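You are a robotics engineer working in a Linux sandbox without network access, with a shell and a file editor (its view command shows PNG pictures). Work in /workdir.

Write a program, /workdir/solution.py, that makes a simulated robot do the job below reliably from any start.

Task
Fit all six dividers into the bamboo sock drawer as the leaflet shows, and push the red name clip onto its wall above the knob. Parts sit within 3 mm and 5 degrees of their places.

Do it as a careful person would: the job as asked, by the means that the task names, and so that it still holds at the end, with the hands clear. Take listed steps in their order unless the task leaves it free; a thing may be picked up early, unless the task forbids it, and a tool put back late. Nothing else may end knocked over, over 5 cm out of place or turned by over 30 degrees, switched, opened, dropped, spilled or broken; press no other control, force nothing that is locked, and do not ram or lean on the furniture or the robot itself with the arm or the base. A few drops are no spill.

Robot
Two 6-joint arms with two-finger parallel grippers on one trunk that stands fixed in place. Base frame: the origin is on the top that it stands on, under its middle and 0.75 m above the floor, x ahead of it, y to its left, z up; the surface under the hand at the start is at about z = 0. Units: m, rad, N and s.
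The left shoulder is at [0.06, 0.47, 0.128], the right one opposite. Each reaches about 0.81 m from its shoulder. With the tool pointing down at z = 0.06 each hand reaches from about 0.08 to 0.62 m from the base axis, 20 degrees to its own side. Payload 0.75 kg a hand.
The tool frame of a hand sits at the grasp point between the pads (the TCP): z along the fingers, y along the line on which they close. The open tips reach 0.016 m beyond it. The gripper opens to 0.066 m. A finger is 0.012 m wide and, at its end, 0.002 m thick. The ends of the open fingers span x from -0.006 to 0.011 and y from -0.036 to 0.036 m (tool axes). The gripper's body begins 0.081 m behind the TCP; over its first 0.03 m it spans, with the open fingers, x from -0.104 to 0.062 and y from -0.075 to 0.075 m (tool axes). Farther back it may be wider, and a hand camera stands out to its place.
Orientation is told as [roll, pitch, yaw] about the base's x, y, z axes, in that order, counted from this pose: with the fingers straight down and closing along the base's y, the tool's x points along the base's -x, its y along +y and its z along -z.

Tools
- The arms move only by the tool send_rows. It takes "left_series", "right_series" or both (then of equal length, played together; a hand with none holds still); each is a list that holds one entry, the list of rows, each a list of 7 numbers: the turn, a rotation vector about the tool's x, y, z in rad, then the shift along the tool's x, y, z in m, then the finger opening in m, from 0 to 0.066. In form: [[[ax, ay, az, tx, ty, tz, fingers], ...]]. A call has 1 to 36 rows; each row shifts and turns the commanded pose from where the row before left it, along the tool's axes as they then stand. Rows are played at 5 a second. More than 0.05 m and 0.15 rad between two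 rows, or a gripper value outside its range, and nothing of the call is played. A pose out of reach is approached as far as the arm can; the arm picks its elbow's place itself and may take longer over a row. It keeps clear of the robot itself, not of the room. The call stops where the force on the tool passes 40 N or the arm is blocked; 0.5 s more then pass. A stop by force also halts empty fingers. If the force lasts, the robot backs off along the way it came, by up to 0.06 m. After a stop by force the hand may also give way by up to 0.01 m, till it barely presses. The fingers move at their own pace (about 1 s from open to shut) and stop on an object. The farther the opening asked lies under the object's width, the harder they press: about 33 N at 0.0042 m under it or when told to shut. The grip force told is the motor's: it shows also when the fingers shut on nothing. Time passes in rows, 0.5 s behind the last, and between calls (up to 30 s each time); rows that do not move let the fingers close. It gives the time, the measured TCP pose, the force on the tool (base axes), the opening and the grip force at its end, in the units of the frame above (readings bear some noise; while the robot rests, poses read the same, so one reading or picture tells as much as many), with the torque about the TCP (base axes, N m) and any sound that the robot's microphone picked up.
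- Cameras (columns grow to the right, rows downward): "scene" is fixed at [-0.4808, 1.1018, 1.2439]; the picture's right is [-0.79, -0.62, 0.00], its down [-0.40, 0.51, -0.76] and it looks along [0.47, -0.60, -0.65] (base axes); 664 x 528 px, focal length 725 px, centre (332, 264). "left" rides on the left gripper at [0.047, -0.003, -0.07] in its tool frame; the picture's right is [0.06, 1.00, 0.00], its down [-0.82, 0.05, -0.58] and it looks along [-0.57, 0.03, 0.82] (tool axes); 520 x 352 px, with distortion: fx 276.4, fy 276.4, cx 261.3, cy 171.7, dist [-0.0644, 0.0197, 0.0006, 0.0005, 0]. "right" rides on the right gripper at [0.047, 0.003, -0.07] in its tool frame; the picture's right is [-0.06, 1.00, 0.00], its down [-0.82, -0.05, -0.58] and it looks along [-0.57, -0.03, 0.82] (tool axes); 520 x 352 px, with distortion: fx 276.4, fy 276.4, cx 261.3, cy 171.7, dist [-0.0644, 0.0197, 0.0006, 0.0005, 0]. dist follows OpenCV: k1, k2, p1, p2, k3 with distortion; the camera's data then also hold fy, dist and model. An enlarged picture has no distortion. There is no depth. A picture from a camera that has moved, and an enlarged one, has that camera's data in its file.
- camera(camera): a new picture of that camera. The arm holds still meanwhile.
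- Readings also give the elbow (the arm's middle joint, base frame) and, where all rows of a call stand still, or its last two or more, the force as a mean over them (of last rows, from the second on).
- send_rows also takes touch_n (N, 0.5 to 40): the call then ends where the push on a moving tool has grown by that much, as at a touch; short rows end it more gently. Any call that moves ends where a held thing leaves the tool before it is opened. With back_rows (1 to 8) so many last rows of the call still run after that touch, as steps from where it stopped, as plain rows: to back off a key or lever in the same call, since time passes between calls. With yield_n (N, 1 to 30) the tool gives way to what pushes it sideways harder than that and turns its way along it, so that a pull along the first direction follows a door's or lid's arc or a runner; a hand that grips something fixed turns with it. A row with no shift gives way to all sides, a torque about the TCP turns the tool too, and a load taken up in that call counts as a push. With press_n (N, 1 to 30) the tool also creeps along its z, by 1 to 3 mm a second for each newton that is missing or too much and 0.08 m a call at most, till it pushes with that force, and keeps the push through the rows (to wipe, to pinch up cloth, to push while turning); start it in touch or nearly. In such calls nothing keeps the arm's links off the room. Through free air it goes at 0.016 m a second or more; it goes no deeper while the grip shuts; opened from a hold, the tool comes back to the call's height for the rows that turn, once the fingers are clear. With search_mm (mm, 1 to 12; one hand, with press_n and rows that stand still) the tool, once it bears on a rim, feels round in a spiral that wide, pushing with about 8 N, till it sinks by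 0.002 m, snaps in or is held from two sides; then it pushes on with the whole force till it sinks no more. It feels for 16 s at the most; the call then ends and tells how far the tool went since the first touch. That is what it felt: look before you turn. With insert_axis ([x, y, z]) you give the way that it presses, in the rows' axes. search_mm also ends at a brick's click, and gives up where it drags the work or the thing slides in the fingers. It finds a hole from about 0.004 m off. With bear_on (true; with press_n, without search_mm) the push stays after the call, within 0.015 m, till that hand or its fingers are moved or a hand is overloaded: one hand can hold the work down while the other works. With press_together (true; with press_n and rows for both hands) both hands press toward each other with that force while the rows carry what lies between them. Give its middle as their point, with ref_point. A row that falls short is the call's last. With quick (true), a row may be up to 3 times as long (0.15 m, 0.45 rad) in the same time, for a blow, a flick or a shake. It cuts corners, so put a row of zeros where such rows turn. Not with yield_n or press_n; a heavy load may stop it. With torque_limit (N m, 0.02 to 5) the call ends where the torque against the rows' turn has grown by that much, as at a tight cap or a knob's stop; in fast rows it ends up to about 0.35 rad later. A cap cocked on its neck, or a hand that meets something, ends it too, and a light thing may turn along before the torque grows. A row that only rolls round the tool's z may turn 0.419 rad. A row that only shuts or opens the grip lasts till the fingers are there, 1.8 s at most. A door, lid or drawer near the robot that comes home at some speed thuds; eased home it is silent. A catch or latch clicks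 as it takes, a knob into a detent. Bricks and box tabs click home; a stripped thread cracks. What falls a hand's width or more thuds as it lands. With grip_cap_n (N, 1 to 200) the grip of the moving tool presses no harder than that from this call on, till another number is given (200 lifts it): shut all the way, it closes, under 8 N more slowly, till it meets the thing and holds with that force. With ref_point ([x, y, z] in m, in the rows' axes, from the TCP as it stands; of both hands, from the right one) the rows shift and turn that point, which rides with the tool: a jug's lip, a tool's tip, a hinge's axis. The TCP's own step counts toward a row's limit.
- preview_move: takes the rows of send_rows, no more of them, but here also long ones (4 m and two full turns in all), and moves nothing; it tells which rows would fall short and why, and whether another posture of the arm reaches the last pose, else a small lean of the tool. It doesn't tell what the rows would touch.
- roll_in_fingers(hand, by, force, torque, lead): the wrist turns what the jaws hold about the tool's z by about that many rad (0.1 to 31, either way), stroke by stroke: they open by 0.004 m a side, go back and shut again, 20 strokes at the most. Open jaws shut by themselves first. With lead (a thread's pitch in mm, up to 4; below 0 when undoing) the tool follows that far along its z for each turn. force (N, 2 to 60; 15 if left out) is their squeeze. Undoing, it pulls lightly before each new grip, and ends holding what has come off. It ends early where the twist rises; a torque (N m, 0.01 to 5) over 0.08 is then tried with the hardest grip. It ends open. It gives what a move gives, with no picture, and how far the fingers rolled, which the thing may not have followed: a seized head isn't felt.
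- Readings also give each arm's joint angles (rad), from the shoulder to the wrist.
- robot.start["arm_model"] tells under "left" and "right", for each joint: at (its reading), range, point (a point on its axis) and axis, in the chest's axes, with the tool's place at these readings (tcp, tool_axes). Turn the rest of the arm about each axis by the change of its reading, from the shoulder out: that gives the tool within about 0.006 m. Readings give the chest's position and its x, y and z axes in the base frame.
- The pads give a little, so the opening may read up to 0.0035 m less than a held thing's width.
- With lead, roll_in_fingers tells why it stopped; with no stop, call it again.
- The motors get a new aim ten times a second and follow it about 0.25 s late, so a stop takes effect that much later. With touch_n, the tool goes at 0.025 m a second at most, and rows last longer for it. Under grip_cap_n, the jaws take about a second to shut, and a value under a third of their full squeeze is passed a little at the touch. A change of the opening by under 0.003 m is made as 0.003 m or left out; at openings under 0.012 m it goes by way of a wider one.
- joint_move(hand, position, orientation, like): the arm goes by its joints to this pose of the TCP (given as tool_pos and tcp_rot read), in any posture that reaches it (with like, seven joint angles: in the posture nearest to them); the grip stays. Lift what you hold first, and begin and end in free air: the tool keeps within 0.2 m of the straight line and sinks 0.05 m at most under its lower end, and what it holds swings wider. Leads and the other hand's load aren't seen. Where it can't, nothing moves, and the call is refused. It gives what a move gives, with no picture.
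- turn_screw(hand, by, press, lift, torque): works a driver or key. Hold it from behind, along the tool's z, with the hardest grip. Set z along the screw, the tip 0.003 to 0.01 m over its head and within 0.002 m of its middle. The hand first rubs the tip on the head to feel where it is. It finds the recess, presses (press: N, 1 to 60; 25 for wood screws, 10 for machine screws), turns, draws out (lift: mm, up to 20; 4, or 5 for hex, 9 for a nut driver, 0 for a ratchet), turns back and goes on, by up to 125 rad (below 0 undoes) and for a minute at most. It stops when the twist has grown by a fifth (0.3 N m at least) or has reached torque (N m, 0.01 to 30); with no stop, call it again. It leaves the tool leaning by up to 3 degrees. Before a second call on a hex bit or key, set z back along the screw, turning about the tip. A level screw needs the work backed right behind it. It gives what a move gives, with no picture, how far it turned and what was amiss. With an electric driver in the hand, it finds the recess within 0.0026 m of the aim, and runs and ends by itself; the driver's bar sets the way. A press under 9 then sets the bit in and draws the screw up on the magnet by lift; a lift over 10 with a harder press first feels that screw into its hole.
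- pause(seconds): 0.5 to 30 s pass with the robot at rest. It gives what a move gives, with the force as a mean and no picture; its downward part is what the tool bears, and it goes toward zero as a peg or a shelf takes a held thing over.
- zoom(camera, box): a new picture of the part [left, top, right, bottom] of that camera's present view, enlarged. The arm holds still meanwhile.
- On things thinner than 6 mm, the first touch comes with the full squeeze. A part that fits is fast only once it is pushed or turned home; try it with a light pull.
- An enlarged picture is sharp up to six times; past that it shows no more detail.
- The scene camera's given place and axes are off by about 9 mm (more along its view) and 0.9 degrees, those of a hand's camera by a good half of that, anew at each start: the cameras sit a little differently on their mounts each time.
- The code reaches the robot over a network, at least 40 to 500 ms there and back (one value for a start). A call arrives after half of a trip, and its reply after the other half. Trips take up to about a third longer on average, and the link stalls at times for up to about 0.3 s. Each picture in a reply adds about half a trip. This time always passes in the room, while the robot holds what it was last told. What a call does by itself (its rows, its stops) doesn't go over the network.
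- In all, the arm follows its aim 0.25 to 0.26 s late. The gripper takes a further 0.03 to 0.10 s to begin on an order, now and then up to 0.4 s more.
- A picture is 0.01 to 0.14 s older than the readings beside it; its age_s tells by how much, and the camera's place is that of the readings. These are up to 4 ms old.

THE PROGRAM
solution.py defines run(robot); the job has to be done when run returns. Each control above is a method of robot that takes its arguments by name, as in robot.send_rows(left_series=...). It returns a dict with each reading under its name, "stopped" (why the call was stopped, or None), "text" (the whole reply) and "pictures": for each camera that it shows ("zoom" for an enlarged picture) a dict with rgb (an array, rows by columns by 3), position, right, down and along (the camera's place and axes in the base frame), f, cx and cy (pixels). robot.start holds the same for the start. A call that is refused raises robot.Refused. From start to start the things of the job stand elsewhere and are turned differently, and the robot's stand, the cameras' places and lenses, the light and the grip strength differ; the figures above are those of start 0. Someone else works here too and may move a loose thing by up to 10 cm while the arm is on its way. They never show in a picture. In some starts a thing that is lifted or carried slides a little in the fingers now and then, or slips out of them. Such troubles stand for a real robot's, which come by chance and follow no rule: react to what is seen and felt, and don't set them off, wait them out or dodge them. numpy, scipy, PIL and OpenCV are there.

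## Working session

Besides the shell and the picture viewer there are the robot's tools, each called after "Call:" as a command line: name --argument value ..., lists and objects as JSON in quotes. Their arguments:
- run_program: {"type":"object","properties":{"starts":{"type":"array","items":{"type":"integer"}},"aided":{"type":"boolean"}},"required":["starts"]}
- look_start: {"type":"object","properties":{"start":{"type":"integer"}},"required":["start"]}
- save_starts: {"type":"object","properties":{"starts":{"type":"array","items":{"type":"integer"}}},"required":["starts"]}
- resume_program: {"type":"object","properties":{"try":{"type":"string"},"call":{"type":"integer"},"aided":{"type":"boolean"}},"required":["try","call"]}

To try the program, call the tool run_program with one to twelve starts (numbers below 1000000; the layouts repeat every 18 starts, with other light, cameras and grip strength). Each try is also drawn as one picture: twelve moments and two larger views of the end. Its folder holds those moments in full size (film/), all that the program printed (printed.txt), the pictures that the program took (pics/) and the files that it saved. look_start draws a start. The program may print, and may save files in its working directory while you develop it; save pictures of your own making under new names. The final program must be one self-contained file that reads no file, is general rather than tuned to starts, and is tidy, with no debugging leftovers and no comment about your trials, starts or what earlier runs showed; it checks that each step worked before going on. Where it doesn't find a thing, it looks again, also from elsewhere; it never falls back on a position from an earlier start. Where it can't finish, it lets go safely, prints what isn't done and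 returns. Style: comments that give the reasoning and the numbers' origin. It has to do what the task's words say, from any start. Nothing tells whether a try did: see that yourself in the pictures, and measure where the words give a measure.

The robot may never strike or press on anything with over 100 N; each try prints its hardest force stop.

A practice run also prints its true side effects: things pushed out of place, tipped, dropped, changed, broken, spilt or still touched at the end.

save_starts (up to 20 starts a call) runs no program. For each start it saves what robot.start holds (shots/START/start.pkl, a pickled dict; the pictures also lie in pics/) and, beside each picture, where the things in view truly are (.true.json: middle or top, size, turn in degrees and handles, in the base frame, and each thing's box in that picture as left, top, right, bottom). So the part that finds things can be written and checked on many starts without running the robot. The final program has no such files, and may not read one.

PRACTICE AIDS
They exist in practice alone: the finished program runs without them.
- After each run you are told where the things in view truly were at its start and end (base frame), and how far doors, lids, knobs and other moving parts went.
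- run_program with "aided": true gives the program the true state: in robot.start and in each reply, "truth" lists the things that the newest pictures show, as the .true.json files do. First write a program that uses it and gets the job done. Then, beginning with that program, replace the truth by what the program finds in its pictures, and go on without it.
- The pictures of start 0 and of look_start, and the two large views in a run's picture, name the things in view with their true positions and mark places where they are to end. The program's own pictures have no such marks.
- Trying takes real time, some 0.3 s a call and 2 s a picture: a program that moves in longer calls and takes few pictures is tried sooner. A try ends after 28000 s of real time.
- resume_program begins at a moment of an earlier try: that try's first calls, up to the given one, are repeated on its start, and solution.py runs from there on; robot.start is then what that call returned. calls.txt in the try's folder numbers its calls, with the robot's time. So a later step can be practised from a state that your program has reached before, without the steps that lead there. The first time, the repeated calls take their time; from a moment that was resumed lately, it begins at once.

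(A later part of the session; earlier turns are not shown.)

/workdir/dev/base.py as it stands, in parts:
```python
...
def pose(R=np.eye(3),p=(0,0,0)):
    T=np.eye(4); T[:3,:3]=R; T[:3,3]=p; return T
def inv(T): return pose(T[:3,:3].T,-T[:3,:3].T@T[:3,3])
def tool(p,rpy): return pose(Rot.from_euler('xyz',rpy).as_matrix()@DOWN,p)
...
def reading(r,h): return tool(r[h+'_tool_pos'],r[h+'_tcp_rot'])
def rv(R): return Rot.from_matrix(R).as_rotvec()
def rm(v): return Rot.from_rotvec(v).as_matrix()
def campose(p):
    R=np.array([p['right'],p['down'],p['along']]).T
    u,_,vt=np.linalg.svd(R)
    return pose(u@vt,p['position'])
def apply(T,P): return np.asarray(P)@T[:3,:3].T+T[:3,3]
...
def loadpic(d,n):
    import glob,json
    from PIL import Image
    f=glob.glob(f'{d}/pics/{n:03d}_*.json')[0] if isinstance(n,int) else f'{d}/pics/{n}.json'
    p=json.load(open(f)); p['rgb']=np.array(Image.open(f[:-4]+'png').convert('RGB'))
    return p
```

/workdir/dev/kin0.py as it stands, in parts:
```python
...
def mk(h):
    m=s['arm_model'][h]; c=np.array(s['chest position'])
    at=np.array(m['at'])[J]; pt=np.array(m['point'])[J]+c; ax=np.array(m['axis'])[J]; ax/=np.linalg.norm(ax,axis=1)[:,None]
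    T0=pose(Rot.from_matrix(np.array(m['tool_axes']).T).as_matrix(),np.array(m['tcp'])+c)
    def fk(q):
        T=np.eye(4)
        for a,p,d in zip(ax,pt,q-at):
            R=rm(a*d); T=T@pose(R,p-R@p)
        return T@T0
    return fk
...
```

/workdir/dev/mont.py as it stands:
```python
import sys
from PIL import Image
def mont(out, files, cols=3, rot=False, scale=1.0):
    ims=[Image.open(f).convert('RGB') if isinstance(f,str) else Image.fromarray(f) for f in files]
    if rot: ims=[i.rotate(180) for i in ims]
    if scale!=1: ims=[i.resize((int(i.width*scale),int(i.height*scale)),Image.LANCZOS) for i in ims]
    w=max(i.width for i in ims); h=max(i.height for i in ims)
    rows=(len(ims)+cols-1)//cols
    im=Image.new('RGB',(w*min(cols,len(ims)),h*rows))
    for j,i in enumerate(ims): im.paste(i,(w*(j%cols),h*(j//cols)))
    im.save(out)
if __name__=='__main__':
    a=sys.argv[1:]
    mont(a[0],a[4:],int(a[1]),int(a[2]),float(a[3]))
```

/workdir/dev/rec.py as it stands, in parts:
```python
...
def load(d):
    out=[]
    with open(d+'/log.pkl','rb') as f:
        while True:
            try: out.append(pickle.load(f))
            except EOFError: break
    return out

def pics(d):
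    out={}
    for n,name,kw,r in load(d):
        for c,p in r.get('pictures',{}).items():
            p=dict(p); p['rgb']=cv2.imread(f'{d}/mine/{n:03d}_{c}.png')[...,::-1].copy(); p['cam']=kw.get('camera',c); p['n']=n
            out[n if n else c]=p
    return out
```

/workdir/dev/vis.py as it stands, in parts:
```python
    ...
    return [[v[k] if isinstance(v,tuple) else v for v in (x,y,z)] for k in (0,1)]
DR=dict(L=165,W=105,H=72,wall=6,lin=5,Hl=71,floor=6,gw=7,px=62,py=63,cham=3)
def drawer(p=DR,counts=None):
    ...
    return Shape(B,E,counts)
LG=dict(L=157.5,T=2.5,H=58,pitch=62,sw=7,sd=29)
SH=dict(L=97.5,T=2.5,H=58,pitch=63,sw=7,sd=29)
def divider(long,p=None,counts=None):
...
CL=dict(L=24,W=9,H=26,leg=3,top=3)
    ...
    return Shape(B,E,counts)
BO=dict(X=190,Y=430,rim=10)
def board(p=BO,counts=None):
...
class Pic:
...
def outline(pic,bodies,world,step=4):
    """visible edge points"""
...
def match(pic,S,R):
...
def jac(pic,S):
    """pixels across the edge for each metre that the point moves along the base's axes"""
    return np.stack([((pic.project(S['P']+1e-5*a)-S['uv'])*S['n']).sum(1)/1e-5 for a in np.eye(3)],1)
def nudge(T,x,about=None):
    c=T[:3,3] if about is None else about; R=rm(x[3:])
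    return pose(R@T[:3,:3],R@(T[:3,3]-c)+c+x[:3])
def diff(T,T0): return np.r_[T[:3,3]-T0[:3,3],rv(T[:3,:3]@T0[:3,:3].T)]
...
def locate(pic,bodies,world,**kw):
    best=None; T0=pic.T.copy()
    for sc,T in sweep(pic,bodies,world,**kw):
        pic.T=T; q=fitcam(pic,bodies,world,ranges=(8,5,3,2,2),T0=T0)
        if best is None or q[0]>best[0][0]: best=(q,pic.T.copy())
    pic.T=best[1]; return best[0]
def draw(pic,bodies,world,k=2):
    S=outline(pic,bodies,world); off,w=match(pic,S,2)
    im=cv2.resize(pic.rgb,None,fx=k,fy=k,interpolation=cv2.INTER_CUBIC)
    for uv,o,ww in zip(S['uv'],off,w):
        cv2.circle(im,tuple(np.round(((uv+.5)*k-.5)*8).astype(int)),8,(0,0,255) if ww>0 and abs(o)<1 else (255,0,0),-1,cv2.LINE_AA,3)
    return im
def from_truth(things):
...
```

View /workdir/pics/a.png

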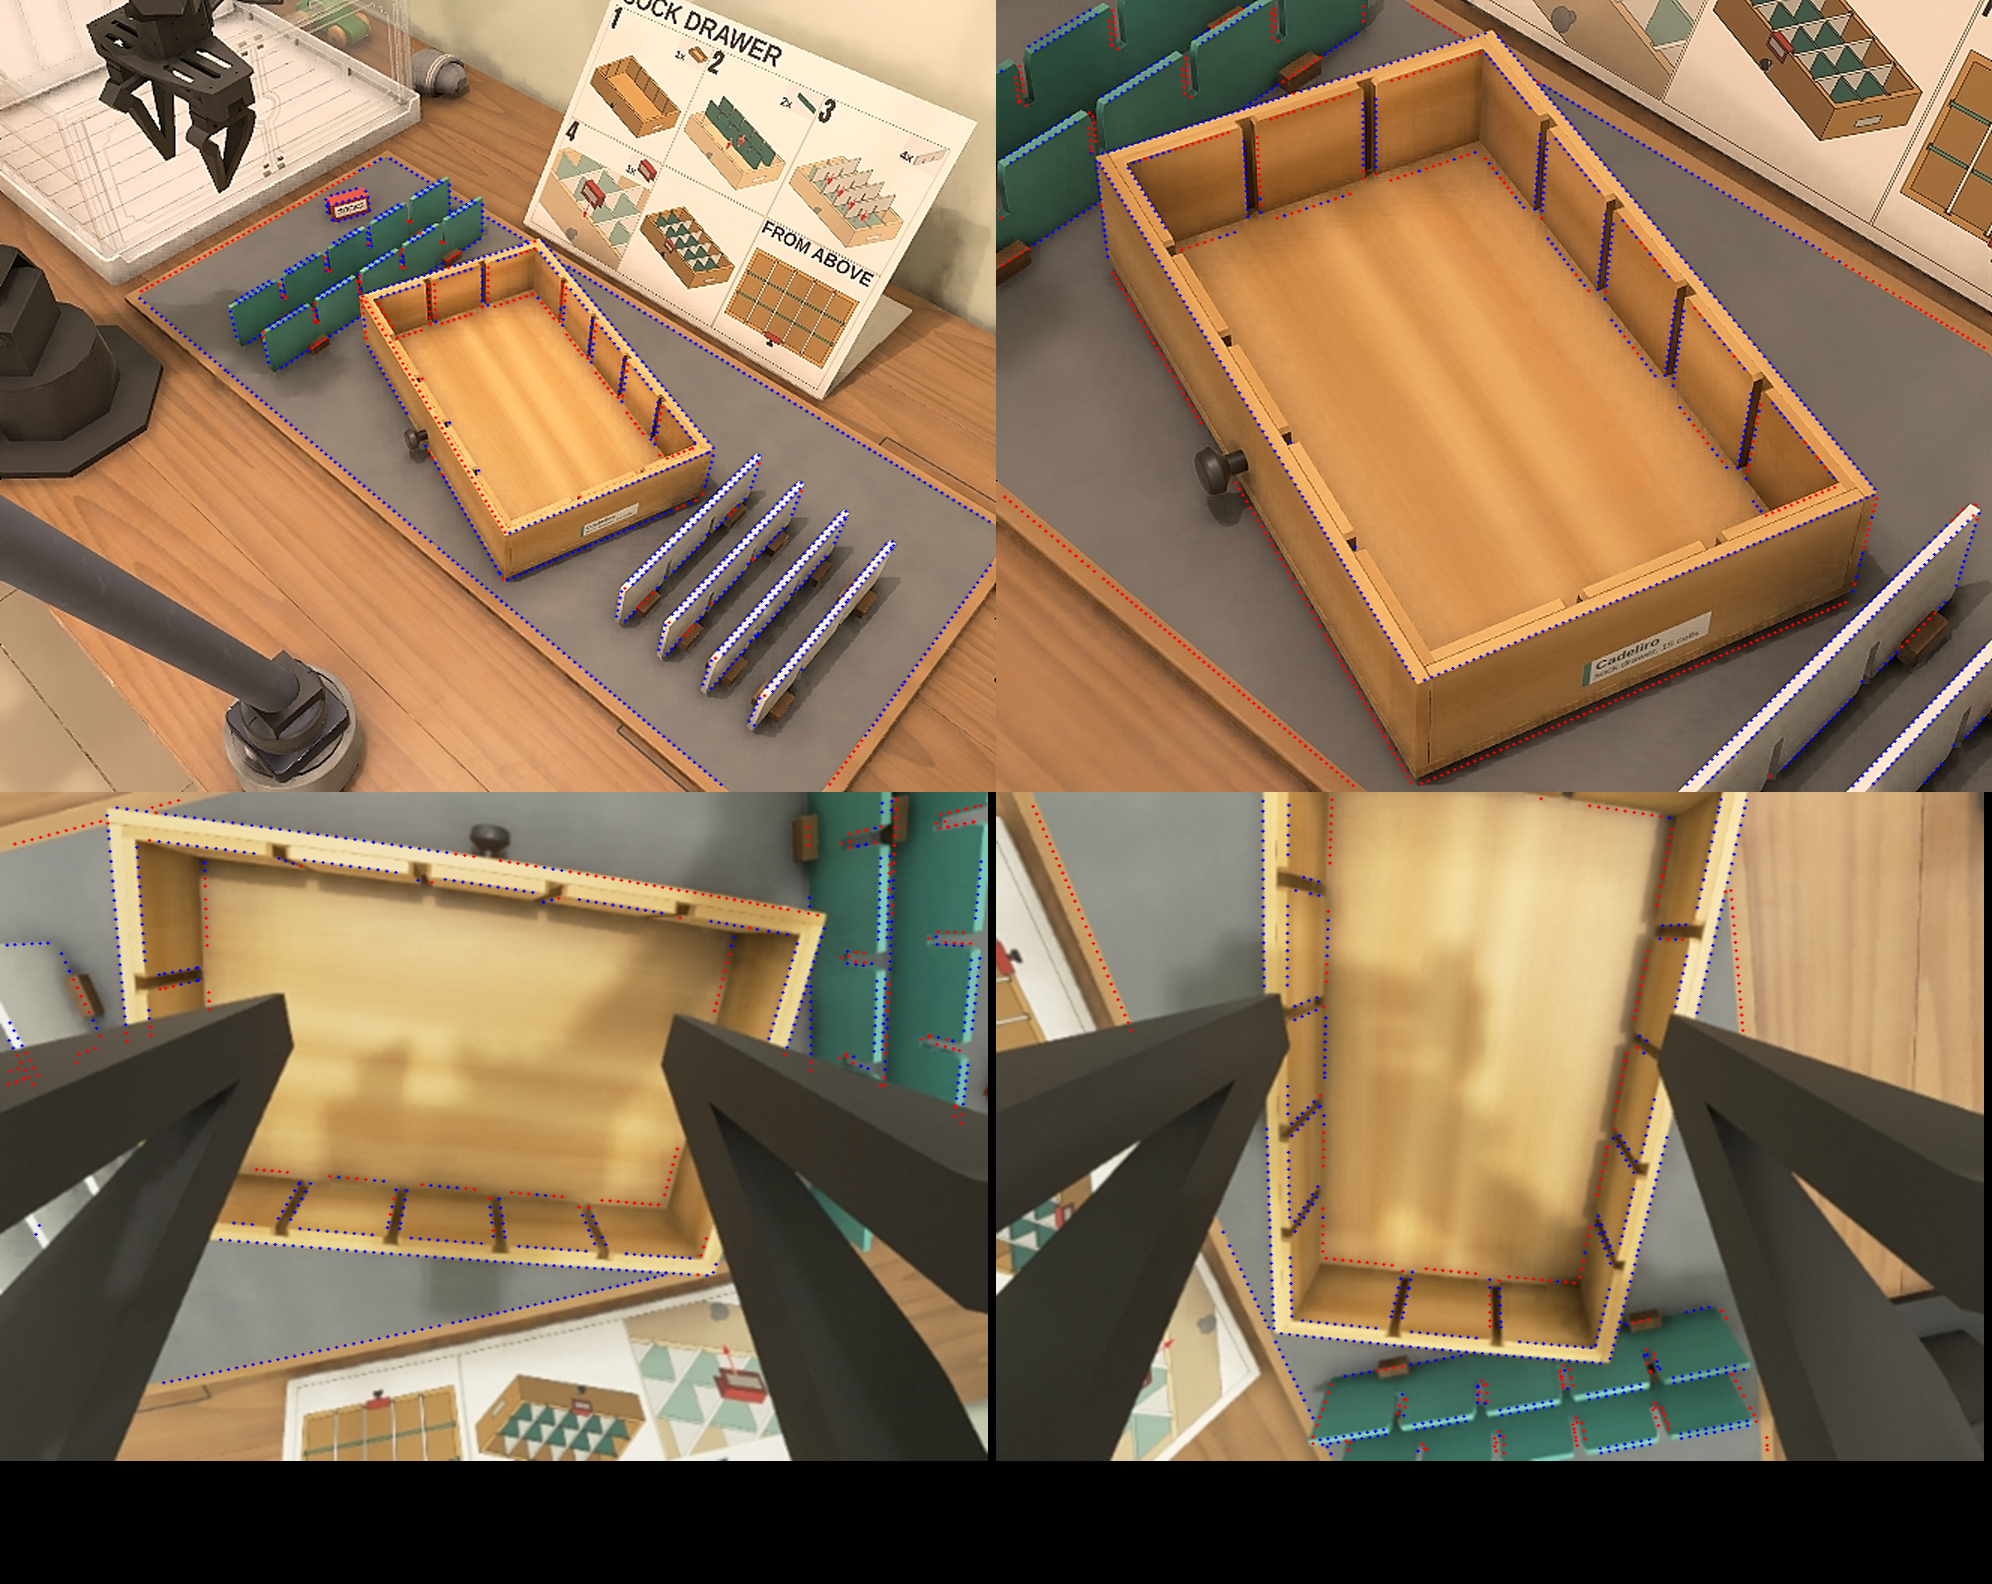

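```bash
cd /workdir; python3 - <<'EOF'
s=open('dev/vis.py').read()
s=s.replace("BO=dict(X=190,Y=430,rim=10)","BO=dict(X=188,Y=428,rim=12)")
open('dev/vis.py','w').write(s)
EOF
cat > dev/t2.py <<'EOF'
import sys,time; sys.path.insert(0,'/workdir/dev')
from vis import *
import vis
import rec,json,pickle
from mont import mont
np.set_printoptions(precision=2,suppress=True,linewidth=200)
W=from_truth(json.load(open('shots/2/pics/000_scene.true.json'))['things'])
groups=[[Pic(loadpic('runs/003_start2',n)) for n in range(13,21)]]
P=rec.pics('runs/005_start2')
for n,p in P.items():
    if isinstance(n,str) or n>86: continue
    pic=Pic(p); pic.mask=cv2.dilate(cv2.morphologyEx(((pic.rgb.max(2)<95)&(np.ptp(pic.rgb,axis=2)<25)).astype(np.uint8),cv2.MORPH_OPEN,np.ones((9,9))),np.ones((11,11)))
    if 'dist' in p: groups.append([pic])
    else: groups[-1].append(pic)
for g in groups:
    q=locate(g[0],W,W)
    for p in g[1:]: p.T=g[0].T@inv(g[0].given)@p.given
    print(g[0].p.get('n'),np.array(q),diff(g[0].T,g[0].given)*1000)
PAR={'drawer':(DR,drawer),'long':(LG,lambda p,c=None:divider(1,p,c)),'short':(SH,lambda p,c=None:divider(0,p,c)),'clip':(CL,clip),'board':(BO,board)}
keys=[(n,k) for n in PAR for k in PAR[n][0]]
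nb=len(W); ng=len(groups); N=6*ng+3*nb+len(keys)+3
for it,R in enumerate((8,8,6,5,4,3,3,2,2,2)):
    dP={}
    for n,(p,f) in PAR.items():
        sh=f(p)
        for b in W:
            if b.name==n: b.shape=sh
        for k in p: dP[n,k]=(f({**p,k:p[k]+.01},sh.counts).P-sh.P)/.01
    Js,offs,ws,who=[],[],[],[]
    for gi,g in enumerate(groups):
        for pic in g:
            S=outline(pic,W,W)
            if len(S['P'])<5: continue
            off,w=match(pic,S,R); G=jac(pic,S); J=np.zeros((len(w),N))
            J[:,6*gi:6*gi+6]=-np.c_[G,np.cross(S['P']-pic.T[:3,3],G)]
            for bi,b in enumerate(W):
                m=S['B']==bi
                J[m,6*ng+3*bi:6*ng+3*bi+3]=np.c_[G[m,:2],np.cross(S['P'][m]-b.T[:3,3],G[m])[:,2]]
                for ki,(n,k) in enumerate(keys):
                    if n==b.name: J[m,6*ng+3*nb+ki]=(dP[n,k][S['I'][m]]*G[m]).sum(1)
            if 'dist' in pic.p: J[:,-3:-1]=S['n']; J[:,-1]=((S['uv']-(260,176))*S['n']).sum(1)/276
            Js.append(J); offs.append(off); ws.append(w); who.append(np.full(len(w),gi))
    J,off,w,who=map(np.concatenate,(Js,offs,ws,who))
    sig=np.r_[np.tile([.01]*3+[.03]*3,ng),np.tile([.002,.002,.02],nb),np.ones(len(keys)),[1,1,1]]
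    sig[6*ng+3*nb]=1e-4
    for bi,b in enumerate(W):
        if b.name=='board': sig[6*ng+3*bi:6*ng+3*bi+3]=1e-7
    x=np.zeros(N)
    for c in np.geomspace(R,max(R/4,.7),5):
        Wt=w/(1+((off-J@x)/c)**2)**2; A=J.T@(Wt[:,None]*J)+np.diag(sig**-2); x=np.linalg.solve(A,J.T@(Wt*off))
    for gi,g in enumerate(groups):
        for pic in g:
            pic.T=nudge(pic.T,x[6*gi:6*gi+6])
            if 'dist' in pic.p: pic.p['cx']+=x[-3]; pic.p['cy']+=x[-2]; pic.p['f']+=x[-1]; pic.p['fy']+=x[-1]
    for bi,b in enumerate(W):
        a=x[6*ng+3*bi:6*ng+3*bi+3]; b.T=nudge(b.T,np.r_[a[:2],0,0,0,a[2]])
    for ki,(n,k) in enumerate(keys): PAR[n][0][k]+=x[6*ng+3*nb+ki]
    res=off-J@x; print(it,np.mean((w>0)&(abs(res)<1)),np.median(abs(res[w>0])))
for n in PAR: print(n,{k:round(float(v),2) for k,v in PAR[n][0].items()})
print([groups[1][0].p[k] for k in ('cx','cy','f')])
for b in W: print(b.name,b.T[:3,3]*1000,np.degrees(rv(b.T[:3,:3])[2]))
for gi,g in enumerate(groups): m=who==gi; print(g[0].p.get('n'),diff(g[0].T,g[0].given)*1000,round(np.mean((w[m]>0)&(abs(res[m])<1)),2))
pickle.dump([(g[0].p.get('n'),g[0].p.get('cam'),g[0].T,g[0].given,np.linalg.inv(A)[6*i:6*i+6,6*i:6*i+6]) for i,g in enumerate(groups)],open('dev/poses5.pkl','wb'))
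pickle.dump((groups,W),open('dev/groups5.pkl','wb'))
EOF
python3 dev/t2.py | tail -52
```

```text
61 [  0.66   0.42 589.  ] [ -9.49  -6.58   1.17   3.82 -66.06  77.96]
67 [  0.77   0.31 360.  ] [  3.07  -3.55  -8.62  64.76 -38.09  56.43]
71 [  0.94   0.28 166.  ] [  2.99  -2.15  -3.78  48.09 -30.11  43.96]
75 [  0.87   0.31 319.  ] [ -0.42  -6.    -1.36  44.19 -38.13  41.85]
81 [  0.8   0.5 360. ] [  3.04  -8.77   0.11   5.19 -11.4   -8.01]
86 [  0.79   0.49 358.  ] [  3.01  -8.76   0.12   5.51 -11.27  -8.28]
0 0.8110085436511834 0.22687922772755248
1 0.8356259621592094 0.21460938659867684
2 0.8404323895472802 0.18643772995428465
3 0.8389481518233689 0.1861318960894024
4 0.8315152717175724 0.19492301326697198
5 0.8100009872642907 0.20341450246333692
6 0.7700408444466316 0.20970866431072205
7 0.7486604728899375 0.18718419254668817
8 0.7328612176649946 0.1860129132507308
9 0.7244024786072588 0.18212545513508988
drawer {'L': 165.0, 'W': 101.04, 'H': 71.46, 'wall': 4.24, 'lin': 4.07, 'Hl': 69.92, 'floor': 10.04, 'gw': 7.77, 'px': 61.99, 'py': 60.04, 'cham': 3.0}
long {'L': 156.95, 'T': 2.51, 'H': 57.32, 'pitch': 61.91, 'sw': 6.87, 'sd': 29.51}
short {'L': 97.44, 'T': 2.47, 'H': 57.65, 'pitch': 64.01, 'sw': 6.37, 'sd': 29.66}
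clip {'L': 30.6, 'W': 1.82, 'H': 25.5, 'leg': 4.79, 'top': 2.63}
board {'X': 187.66, 'Y': 427.9, 'rim': 12.0}
[np.float64(261.35567280197574), np.float64(171.8159771088647), np.float64(276.2532999242388)]
drawer [374.11 103.69   9.  ] -109.23743023572572
long [392.33 390.29   9.  ] -0.0379360323962476
long [392.39 335.27   9.  ] -0.017697364465582423
short [ 352.3  -115.05    9.  ] 0.00872339450632471
short [ 352.41 -160.      9.  ] 0.026426726823649983
short [ 352.35 -204.99    9.  ] 0.02773018536999843
short [ 352.18 -249.96    9.  ] 0.025019322345730247
clip [462.23 483.34   9.  ] 158.63077232976656
board [392. 110.   9.] -3.815719790053881e-10
None [ -0.44  -5.59  -6.19   3.63 -11.67   0.61] 0.72
3 [ 0.83 -1.15  8.17  1.01 14.4  13.91] 0.89
7 [ 2.58 -3.    6.33  3.43 -4.89  9.36] 0.91
11 [ 3.   -4.44  5.88  2.8  -7.14  6.49] 0.88
15 [  1.49  -7.48  -8.47  26.76 -48.29  74.56] 0.64
18 [  0.24  -8.04  -8.48   8.01 -57.28  54.98] 0.71
22 [  0.12  -7.7   -7.9   10.29 -57.47  53.61] 0.72
28 [ -0.22  -3.79  -8.68  14.84 -21.17  76.9 ] 0.65
31 [ -1.29  -1.79  -6.94  12.36 -50.23  49.99] 0.65
35 [  0.49   0.29  -6.52  16.97 -43.03  44.77] 0.78
41 [ -6.07  -4.37  -1.42 -22.42 -40.47  61.58] 0.56
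44 [ 20.02 -10.18 -32.15  68.12 155.67  64.32] 0.4
48 [ -4.88  -4.84  -3.32  -5.22 -45.48  50.1 ] 0.55
54 [ -4.42  -9.02  -4.09  -4.94 -73.64  60.89] 0.61
57 [ -3.92 -10.71  -5.15  -2.73 -56.03  51.32] 0.69
61 [ -5.54 -12.87  -5.2   -7.15 -57.1   60.09] 0.8
67 [  7.23  -3.45  -9.94  65.84 -32.53  55.33] 0.8
71 [  3.22  -2.21  -4.79  48.65 -31.82  44.39] 0.45
75 [  0.13  -5.69  -2.15  43.24 -37.88  40.83] 0.84
81 [  6.96  -8.5   -1.81   6.29 -12.29   0.67] 0.89
86 [  0.69  -5.75  -6.26  12.67 -19.99  -9.44] 0.82
```

```bash
cd /workdir; cat > dev/t3.py <<'EOF'
import sys,time; sys.path.insert(0,'/workdir/dev')
from vis import *
import pickle
from mont import mont
groups,W=pickle.load(open('dev/groups5.pkl','rb'))
A={p.p.get('n'):p for g in groups for p in g}
ims=[draw(groups[0][i],W,W,1.4) for i in (6,7)]+[draw(A[n],W,W,1.78)[::-1,::-1].copy() for n in (24,37)]
mont('pics/a.png',ims,2)
EOF
python3 dev/t3.py
```

```text
(no output)
```

View /workdir/pics/a.png

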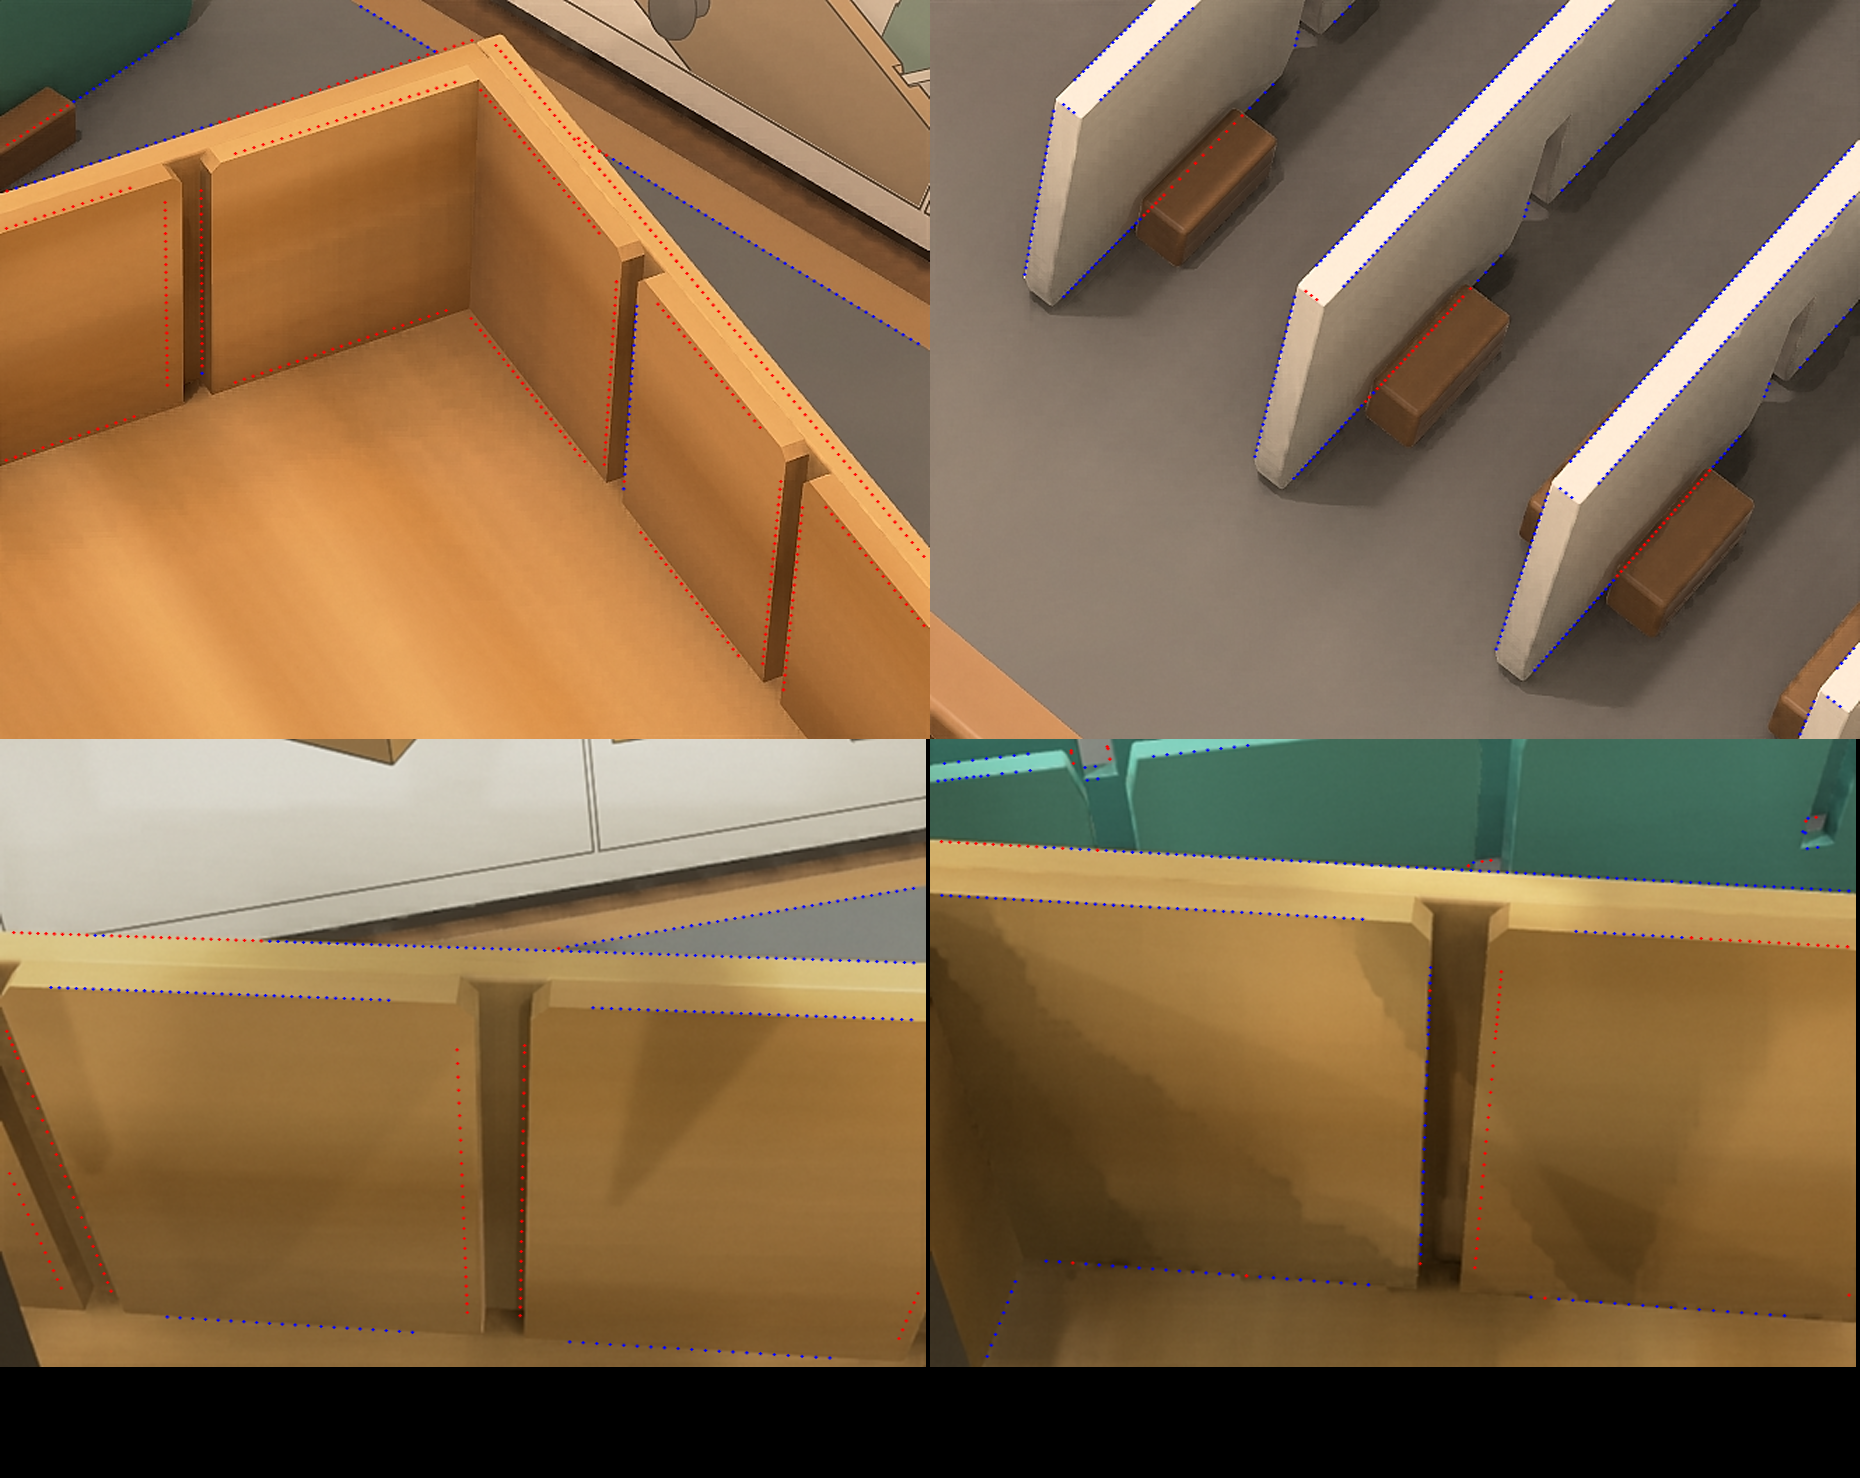

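```bash
cd /workdir; sed -i "s/(dP\[n,k\]\[S\['I'\]\[m\]\]\*G\[m\])/((dP[n,k][S['I'][m]]@b.T[:3,:3].T)*G[m])/" dev/t2.py; python3 dev/t2.py | tail -38; python3 dev/t3.py
```

```text
8 0.8859222107488813 0.13074702076748707
9 0.8860585197934595 0.1309885162835805
drawer {'L': 165.0, 'W': 104.99, 'H': 71.47, 'wall': 6.03, 'lin': 5.03, 'Hl': 71.72, 'floor': 11.77, 'gw': 6.14, 'px': 61.97, 'py': 63.91, 'cham': 3.0}
long {'L': 157.13, 'T': 2.51, 'H': 57.42, 'pitch': 61.97, 'sw': 6.89, 'sd': 29.72}
short {'L': 97.45, 'T': 2.48, 'H': 57.58, 'pitch': 64.06, 'sw': 6.33, 'sd': 29.57}
clip {'L': 23.86, 'W': 9.04, 'H': 25.57, 'leg': 1.4, 'top': 2.43}
board {'X': 187.89, 'Y': 427.91, 'rim': 12.0}
[np.float64(261.3639747422179), np.float64(171.76992293727943), np.float64(276.292729510538)]
drawer [373.14 104.15   9.  ] -109.51215620600358
long [392.21 390.25   9.  ] -0.009447567685828825
long [392.26 335.27   9.  ] 0.006168773034351479
short [ 352.04 -114.9     9.  ] 0.012117902902493732
short [ 352.18 -159.9     9.  ] 0.005452806549318298
short [ 352.13 -204.9     9.  ] 0.009882776903269972
short [ 351.93 -249.9     9.  ] 0.010721477643775327
clip [468.14 482.14   9.  ] 159.60818141101342
board [392. 110.   9.] -1.124266425160887e-11
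None [ -1.79  -4.91  -6.34   3.07 -12.85   0.08] 0.91
3 [ 0.31 -1.    8.21  0.86 13.37 14.1 ] 0.9
7 [ 2.25 -3.04  6.37  3.32 -5.18  9.12] 0.92
11 [ 2.74 -4.55  5.74  3.5  -7.28  6.57] 0.9
15 [ -1.33  -7.38  -8.66  26.38 -54.97  72.02] 0.93
18 [  1.03  -6.62  -6.36   9.73 -52.77  50.72] 0.91
22 [  1.15  -6.17  -5.74  11.39 -51.2   48.35] 0.86
28 [ -2.4   -2.68  -6.3    8.96 -22.63  73.09] 0.87
31 [ -2.24  -1.34  -4.24   4.1  -46.66  50.26] 0.88
35 [ -1.67  -0.34  -4.73  10.76 -44.28  42.01] 0.93
41 [ -7.28  -3.99  -1.08 -22.86 -43.13  61.01] 0.85
44 [ 19.51 -12.7  -30.9   74.25 160.91  54.74] 0.44
48 [ -7.52  -5.36  -1.47  -6.27 -48.82  45.57] 0.78
54 [ -4.87  -8.35  -3.2   -3.96 -75.03  59.48] 0.88
57 [ -4.39 -10.24  -2.99   4.39 -58.53  50.21] 0.85
61 [ -5.5  -10.32  -3.13  -3.94 -55.63  58.4 ] 0.89
67 [  0.68  -3.55  -9.85  65.69 -44.04  55.86] 0.89
71 [  2.89  -2.54  -4.82  49.57 -33.13  45.69] 0.8
75 [ -0.19  -5.71  -1.94  43.67 -38.42  41.96] 0.92
81 [  2.9   -7.7    1.04   1.58 -14.01  -5.14] 0.97
86 [  2.62  -7.9    0.54   3.66 -14.2   -5.93] 0.97
```

```bash
cd /workdir; python3 - <<'EOF'
s=open('dev/vis.py').read()
s=s.replace("Hl=71,floor=6,gw=7,px=62,py=63","Hl=72,floor=12,gw=6.2,px=62,py=64").replace("L=157.5,T=2.5,H=58,pitch=62,sw=7,sd=29","L=157.3,T=2.5,H=58,pitch=62,sw=6.8,sd=29.7").replace("pitch=63,sw=7,sd=29","pitch=64,sw=6.4,sd=30").replace("z=0.009","z=0.0085")
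open('dev/vis.py','w').write(s)
EOF
cat > dev/kin1.py <<'EOF'
import sys; sys.path.insert(0,'/workdir/dev')
from vis import *
import rec,pickle
from scipy.optimize import least_squares
np.set_printoptions(precision=2,suppress=True,linewidth=200)
JJ=[0,1,3,4,5,6]
class Kin:
    def __init__(s,st,h):
        m=st['arm_model'][h]; c=np.array(st['chest position'])
        s.at=np.array(m['at'])[JJ]; s.pt=np.array(m['point'])[JJ]+c; ax=np.array(m['axis'])[JJ]; s.ax=ax/np.linalg.norm(ax,axis=1)[:,None]
        s.T0=pose(Rot.from_matrix(np.array(m['tool_axes']).T).as_matrix(),np.array(m['tcp'])+c)
    def chain(s,q):
        T=np.eye(4); out=[]
        for R,p in zip(rm(s.ax*(q-s.at)[:,None]),s.pt):
            T=T@pose(R,p-R@p); out.append(T)
        return T@s.T0,np.array([apply(T,p) for T,p in zip(out,s.pt)]),np.array([T[:3,:3]@a for T,a in zip(out,s.ax)])
    def fk(s,q): return s.chain(q)[0]
    def jac(s,q):
        T,P,A=s.chain(q); return np.r_[np.cross(A,T[:3,3]-P).T,A.T]
    def ik(s,T,q):
        q=np.array(q,float)
        for _ in range(30):
            d=diff(T,s.fk(q))
            if abs(d).max()<1e-6: break
            x=np.linalg.solve(s.jac(q),d); q+=x/max(1,abs(x).max()/.3)
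        return q
    def grav(s,q):
        T,P,A=s.chain(q)
        ms=[(1,0.8,(P[1]*.3+P[2]*.7)),(2,.35,(P[2]+P[3])/2),(3,.42,(P[3]+P[4])/2),(5,.8,apply(T,[-.01,0,-.12]))]
        return np.array([sum(m*np.cross(c-P[j],[0,0,-9.81])@A[j] for k,m,c in ms if k>=j) for j in range(6)])
if __name__=='__main__':
    L=rec.load('runs/005_start2'); K=Kin(L[0][3],'left')
    M=inv(K.T0)@campose(L[0][3]['pictures']['left'])
    Q={}
    for n,name,kw,r in L:
        if 'time' in r: last=r
        Q[n]=np.array(last['left_joint angles'])[JJ]
    D=[(n,K.ik(G@inv(M),Q[n]),T) for n,h,T,G,C in pickle.load(open('dev/poses5.pkl','rb')) if h=='left' and n!=44]
    def res(x,use):
        x=x*use
        out=[diff(K.fk(q+x[:6]+x[12:18]*K.grav(q)+x[18:24]*(q-K.at))@M@pose(rm(x[9:12]),x[6:9]),T)*np.repeat([1000,1000/3],3) for n,q,T in D]
        return np.r_[np.ravel(out),x/np.r_[[.05]*6,[.005]*3,[.01]*3,[.05]*6,[.02]*6]*.3]
    for use in (np.repeat([1,1,0,0],6),np.repeat([1,1,1,0],6),np.repeat([1,1,1,1],6)):
        r=least_squares(res,np.zeros(24),args=(use,)); print((r.x*use*1000).reshape(-1,6)); E=r.fun[:6*len(D)].reshape(-1,6)*np.repeat([1,3],3); print('rms',E.std(0))
        if use[12] and not use[18]:
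            for e,d in zip(E,D): print(d[0],e,np.linalg.solve(K.jac(d[1]),np.r_[e[:3]+np.cross(e[3:],K.fk(d[1])[:3,3]-d[2][:3,3]),e[3:]]),K.grav(d[1]))
EOF
python3 dev/kin1.py
```

```text
[[ 23.33  -8.96  13.58 -42.33 -33.99  78.36]
 [  2.23   0.9    5.65   0.94   6.09  -0.06]
 [  0.     0.     0.     0.     0.     0.  ]
 [  0.     0.     0.     0.     0.     0.  ]]
rms [0.86 0.92 0.48 2.25 2.09 1.11]
[[ 23.35 -16.7   37.92 -42.26 -32.98  78.38]
 [  2.22   0.76   5.91   1.05   6.05  -0.09]
 [ -0.     1.03  -6.98  11.74   5.42  27.06]
 [  0.     0.     0.     0.     0.     0.  ]]
rms [0.74 0.91 0.41 2.53 1.34 1.16]
15 [-0.64  0.07  0.01  3.64 -1.67  1.21] [ 1.6  -2.13  3.45 -3.37  0.09  1.75] [ 0.    7.77  3.4  -0.05 -0.1  -0.  ]
18 [-0.63  0.73  0.41 -0.64 -0.67 -0.56] [ 0.08 -4.25  5.53 -0.12 -2.2  -0.46] [ 0.    7.78  3.71  0.04  0.04 -0.  ]
22 [-0.35 -0.22  0.07  0.46 -0.03  1.13] [ 0.83 -0.37  0.37 -0.32  0.29  2.02] [ 0.    7.9   3.71  0.03  0.06 -0.  ]
28 [-0.12 -0.55  0.06  2.87  1.23  1.25] [ 1.29  3.74 -7.17 -1.05  5.61  3.8 ] [ 0.    7.65  3.6  -0.09  0.05 -0.  ]
31 [-0.25  0.3  -0.32  0.13 -0.68  0.32] [ 0.17 -1.45  3.41 -0.59 -2.31  0.59] [ 0.    7.62  3.6   0.06 -0.06 -0.  ]
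35 [-0.16  0.46 -0.3  -0.52 -0.32  0.9 ] [-0.61 -1.28  3.06  0.21 -2.36  0.19] [ 0.    6.37  3.42  0.07 -0.05 -0.  ]
41 [ 0.7  -0.63  0.27 -1.29  0.57 -1.18] [-0.74  4.86 -8.99  1.67  3.26 -1.97] [0.   7.61 3.66 0.05 0.09 0.  ]
48 [-0.18  1.94 -0.18  0.38 -3.13  1.01] [-1.21 -6.09 11.03 -2.85 -6.46  0.55] [ 0.    7.43  3.51 -0.04 -0.08  0.  ]
54 [ 0.35  0.45 -0.07  0.33 -3.   -2.31] [-0.35 -3.35  6.34 -2.48 -5.42 -2.11] [ 0.    7.77  3.45  0.09 -0.05  0.  ]
57 [-0.01  1.57  0.   -0.16 -0.8  -0.4 ] [-1.89 -4.8   7.95 -0.62 -3.79 -2.18] [ 0.    7.75  3.68 -0.07  0.01  0.  ]
61 [-0.47  0.38 -0.02  2.42 -2.1   0.09] [ 1.04 -2.92  5.85 -3.07 -2.1   1.08] [ 0.    9.16  3.76 -0.06  0.03  0.  ]
67 [ 1.04  1.15  1.19 -5.05  0.04 -0.25] [-5.54  1.83 -6.    3.1   3.32 -5.8 ] [ 0.    4.65  3.61 -0.03 -0.12 -0.  ]
71 [ 1.88 -1.45  0.22 -5.23  1.36 -2.18] [ 2.44  5.95 -8.57  5.51  4.14 -1.6 ] [ 0.    5.42  3.58 -0.03  0.07  0.  ]
75 [ 1.21 -0.93 -0.68 -3.01 -0.3  -0.85] [ 1.49  4.23 -3.29  3.23 -1.32 -0.61] [ 0.    4.85  3.42 -0.07 -0.02  0.  ]
[[ 23.59 -20.56  35.04 -42.3  -32.02  77.94]
 [  2.14   0.93   5.93   0.42   5.95  -0.12]
 [  0.     1.64  -6.28  23.9   13.05   2.29]
 [  2.58   0.44   4.4    5.5    4.14  -0.23]]
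rms [0.6  0.8  0.56 2.47 1.45 0.78]
```

```bash
cd /workdir; cat > dev/kin2.py <<'EOF'
import sys; sys.path.insert(0,'/workdir/dev')
from kin1 import *
np.set_printoptions(precision=1,suppress=True,linewidth=200)
for d in ('runs/004_start2','runs/005_start2'):
  L=rec.load(d); K=Kin(L[0][3],'left'); C=None; qp=None
  for n,name,kw,r in L:
    if name=='joint_move' and kw['hand']=='left': C=tool(kw['position'],kw['orientation'])
    if name=='send_rows':
        for row in kw['left_series'][0]: C=C@pose(rm(row[:3]),row[3:6])
    if C is not None and 'time' in r:
        q=K.ik(reading(r,'left'),np.array(r['left_joint angles'])[JJ]); qc=K.ik(C,q)
        if qp is not None and (d[7]=='4' and (n%4==3 or n>55) or d[7]=='5' and n<60 and n>12 and name=='joint_move'): print(n,name[:4],'q-cmd',(q-qc)*1000,'dq',(q-qp)*1000,K.grav(q)[1:3]); qp=q
        if qp is None: qp=q
EOF
python3 dev/kin2.py
```

```text
3 send q-cmd [ 2.1  4.9 15.3 -0.7  2.6  2.1] dq [-0.2  2.  -0.9 -1.5 -2.4 -0.1] [7.3 3.7]
7 paus q-cmd [ 1.   8.4  9.7 -1.3 -0.9  1.1] dq [-1.1  3.5 -5.6 -0.5 -3.5 -1. ] [7.3 3.8]
11 send q-cmd [-3.4 17.4 -2.1  0.3  3.1 -5.5] dq [ 2.2 -0.5  3.1  1.5 -1.3  0. ] [7.3 3.7]
15 send q-cmd [-1.1 25.7 -1.1  0.4  0.2 -3.3] dq [ 8.9 -1.1 15.6  0.1 -8.1  8.8] [7.3 3.7]
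19 send q-cmd [ 4.6 16.2 13.7  0.4 -5.   4.4] dq [-0.9 -0.2  0.3  0.  -0.1  1.1] [7.3 3.7]
23 send q-cmd [ 3.9  8.4 17.1 -0.9 -5.5  3.9] dq [ -7.3   1.7 -11.4  -1.4   4.9  -7.1] [7.3 3.7]
27 send q-cmd [ 3.8 20.1 -2.2 -1.1  2.1  3.8] dq [-5.6  0.3 -1.5 -0.1  1.2 -5.6] [7.3 3.7]
31 send q-cmd [ 4.6 30.3 -5.1 -0.3  4.6  4.4] dq [-4.9 -1.1 14.6  0.7 -3.6 -5. ] [7.3 3.7]
35 send q-cmd [-0.8 18.8 12.8 -0.4 -1.7 -3. ] dq [ 0.2 -0.2  0.4 -0.1 -0.1 -1.8] [7.3 3.7]
39 send q-cmd [-3.2  7.  22.   0.4 -7.7 -4.4] dq [ 3.1 -0.4 -8.6  0.8  0.4  4.1] [7.3 3.7]
43 send q-cmd [-1.6  6.7  7.7 -0.1  1.3 -3.6] dq [ 1.6  0.9 -2.8 -0.5 -3.7  0.7] [7.3 3.7]
47 send q-cmd [-0.7  6.3 -1.6  0.6  2.3 -2.8] dq [  0.9   1.1   1.9   0.7 -11.6   0.8] [7.3 3.8]
51 send q-cmd [-1.2  8.7 10.2  0.7 -2.6 -3.3] dq [-0.5  0.9  0.6  0.1  7.7 -0.5] [7.3 3.7]
55 send q-cmd [-1.1 10.5 14.2 -0.2 -2.6 -3.2] dq [ 0.1  0.6 -7.5 -0.9 12.7  0.1] [7.3 3.7]
56 send q-cmd [ -0.3   1.1  26.1   0.5 -13.8  -4.3] dq [   0.8   12.  -289.8    0.7  269.2   -0.9] [7.4 3.7]
57 send q-cmd [-0.6 23.5 -4.  -0.6  6.2 -2.7] dq [  -0.2    1.   271.6   -1.1 -260.5    1.4] [7.4 3.7]
58 paus q-cmd [-0.5 21.8  2.1  0.2  2.4 -2.6] dq [ 0.1 -1.7  6.1  0.8 -3.7  0. ] [7.4 3.7]
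59 paus q-cmd [ 0.9 20.   6.5 -0.5  0.5 -3.3] dq [ 1.3 -1.7  4.4 -0.7 -1.9 -0.6] [7.4 3.7]
16 join q-cmd [-2.4 44.5 -3.1  1.6  3.8  5. ] dq [   5.2  -58.5  587.2 -172.4 -752.   -77.6] [7.8 3.7]
20 join q-cmd [ 4.4  3.5 13.7 -0.2  3.9  5.4] dq [-77.7  21.3  -1.5  -1.8 -43.9 -84.1] [7.9 3.7]
25 join q-cmd [-1.9 41.6 20.8 -0.2 -9.5 -3.5] dq [  78.2  -31.4 -196.9    0.   260.1   75.7] [7.8 3.8]
26 join q-cmd [ 2.7  8.1 15.2 -5.2  1.1 -6.1] dq [ -11.8    8.  -282.1  262.2   92.1 1617.1] [7.7 3.6]
29 join q-cmd [-4.3 36.7 -5.6  4.2  4.6  5.3] dq [   9.4   -5.9  478.3 -257.5 -308.8  -38.4] [7.7 3.6]
33 join q-cmd [ 3.5 38.8 -5.   2.2  5.   6.9] dq [-145.1 -199.1  397.6   -1.9 -195.2 -151.4] [6.4 3.4]
38 join q-cmd [-2.9  1.2 20.6  2.5 -7.1 -0.7] dq [ 146.5  156.3 -593.6    0.2  413.   145.5] [7.5 3.7]
39 join q-cmd [-2.4  5.6 15.9  3.  -1.2  6.7] dq [   10.     26.4  -248.6  -148.4   -35.  -4723.1] [7.6 3.7]
42 join q-cmd [ 4.1 16.9 -6.6 -6.4  7.  -1.1] dq [  -2.9   -3.4  443.8  138.4 -180.7    9.6] [7.5 3.6]
46 join q-cmd [-4.8 30.3 -4.1  0.6  4.9 -4.2] dq [ 79.5  -2.2 112.6   6.9 -96.6  85.4] [7.4 3.5]
51 join q-cmd [ 2.8 25.  17.7  0.2 -6.   6.5] dq [ -80.8    3.1 -310.5   -0.3  313.1  -77.9] [7.6 3.6]
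52 join q-cmd [-3.5  4.8 15.1  5.5 -3.6 -5.2] dq [   9.9   77.  -374.3 -289.8  414.3 1453. ] [7.8 3.4]
55 join q-cmd [ 1.9 45.4 -5.2 -0.5  8.2 -4.5] dq [ -10.7  -49.2  573.3  288.8 -628.4  109.3] [7.8 3.7]
59 join q-cmd [-4.   8.6 10.5  0.2  1.7 -3.9] dq [ 107.7  311.2 -508.1    0.7  169.4  114.1] [9.2 3.8]
```

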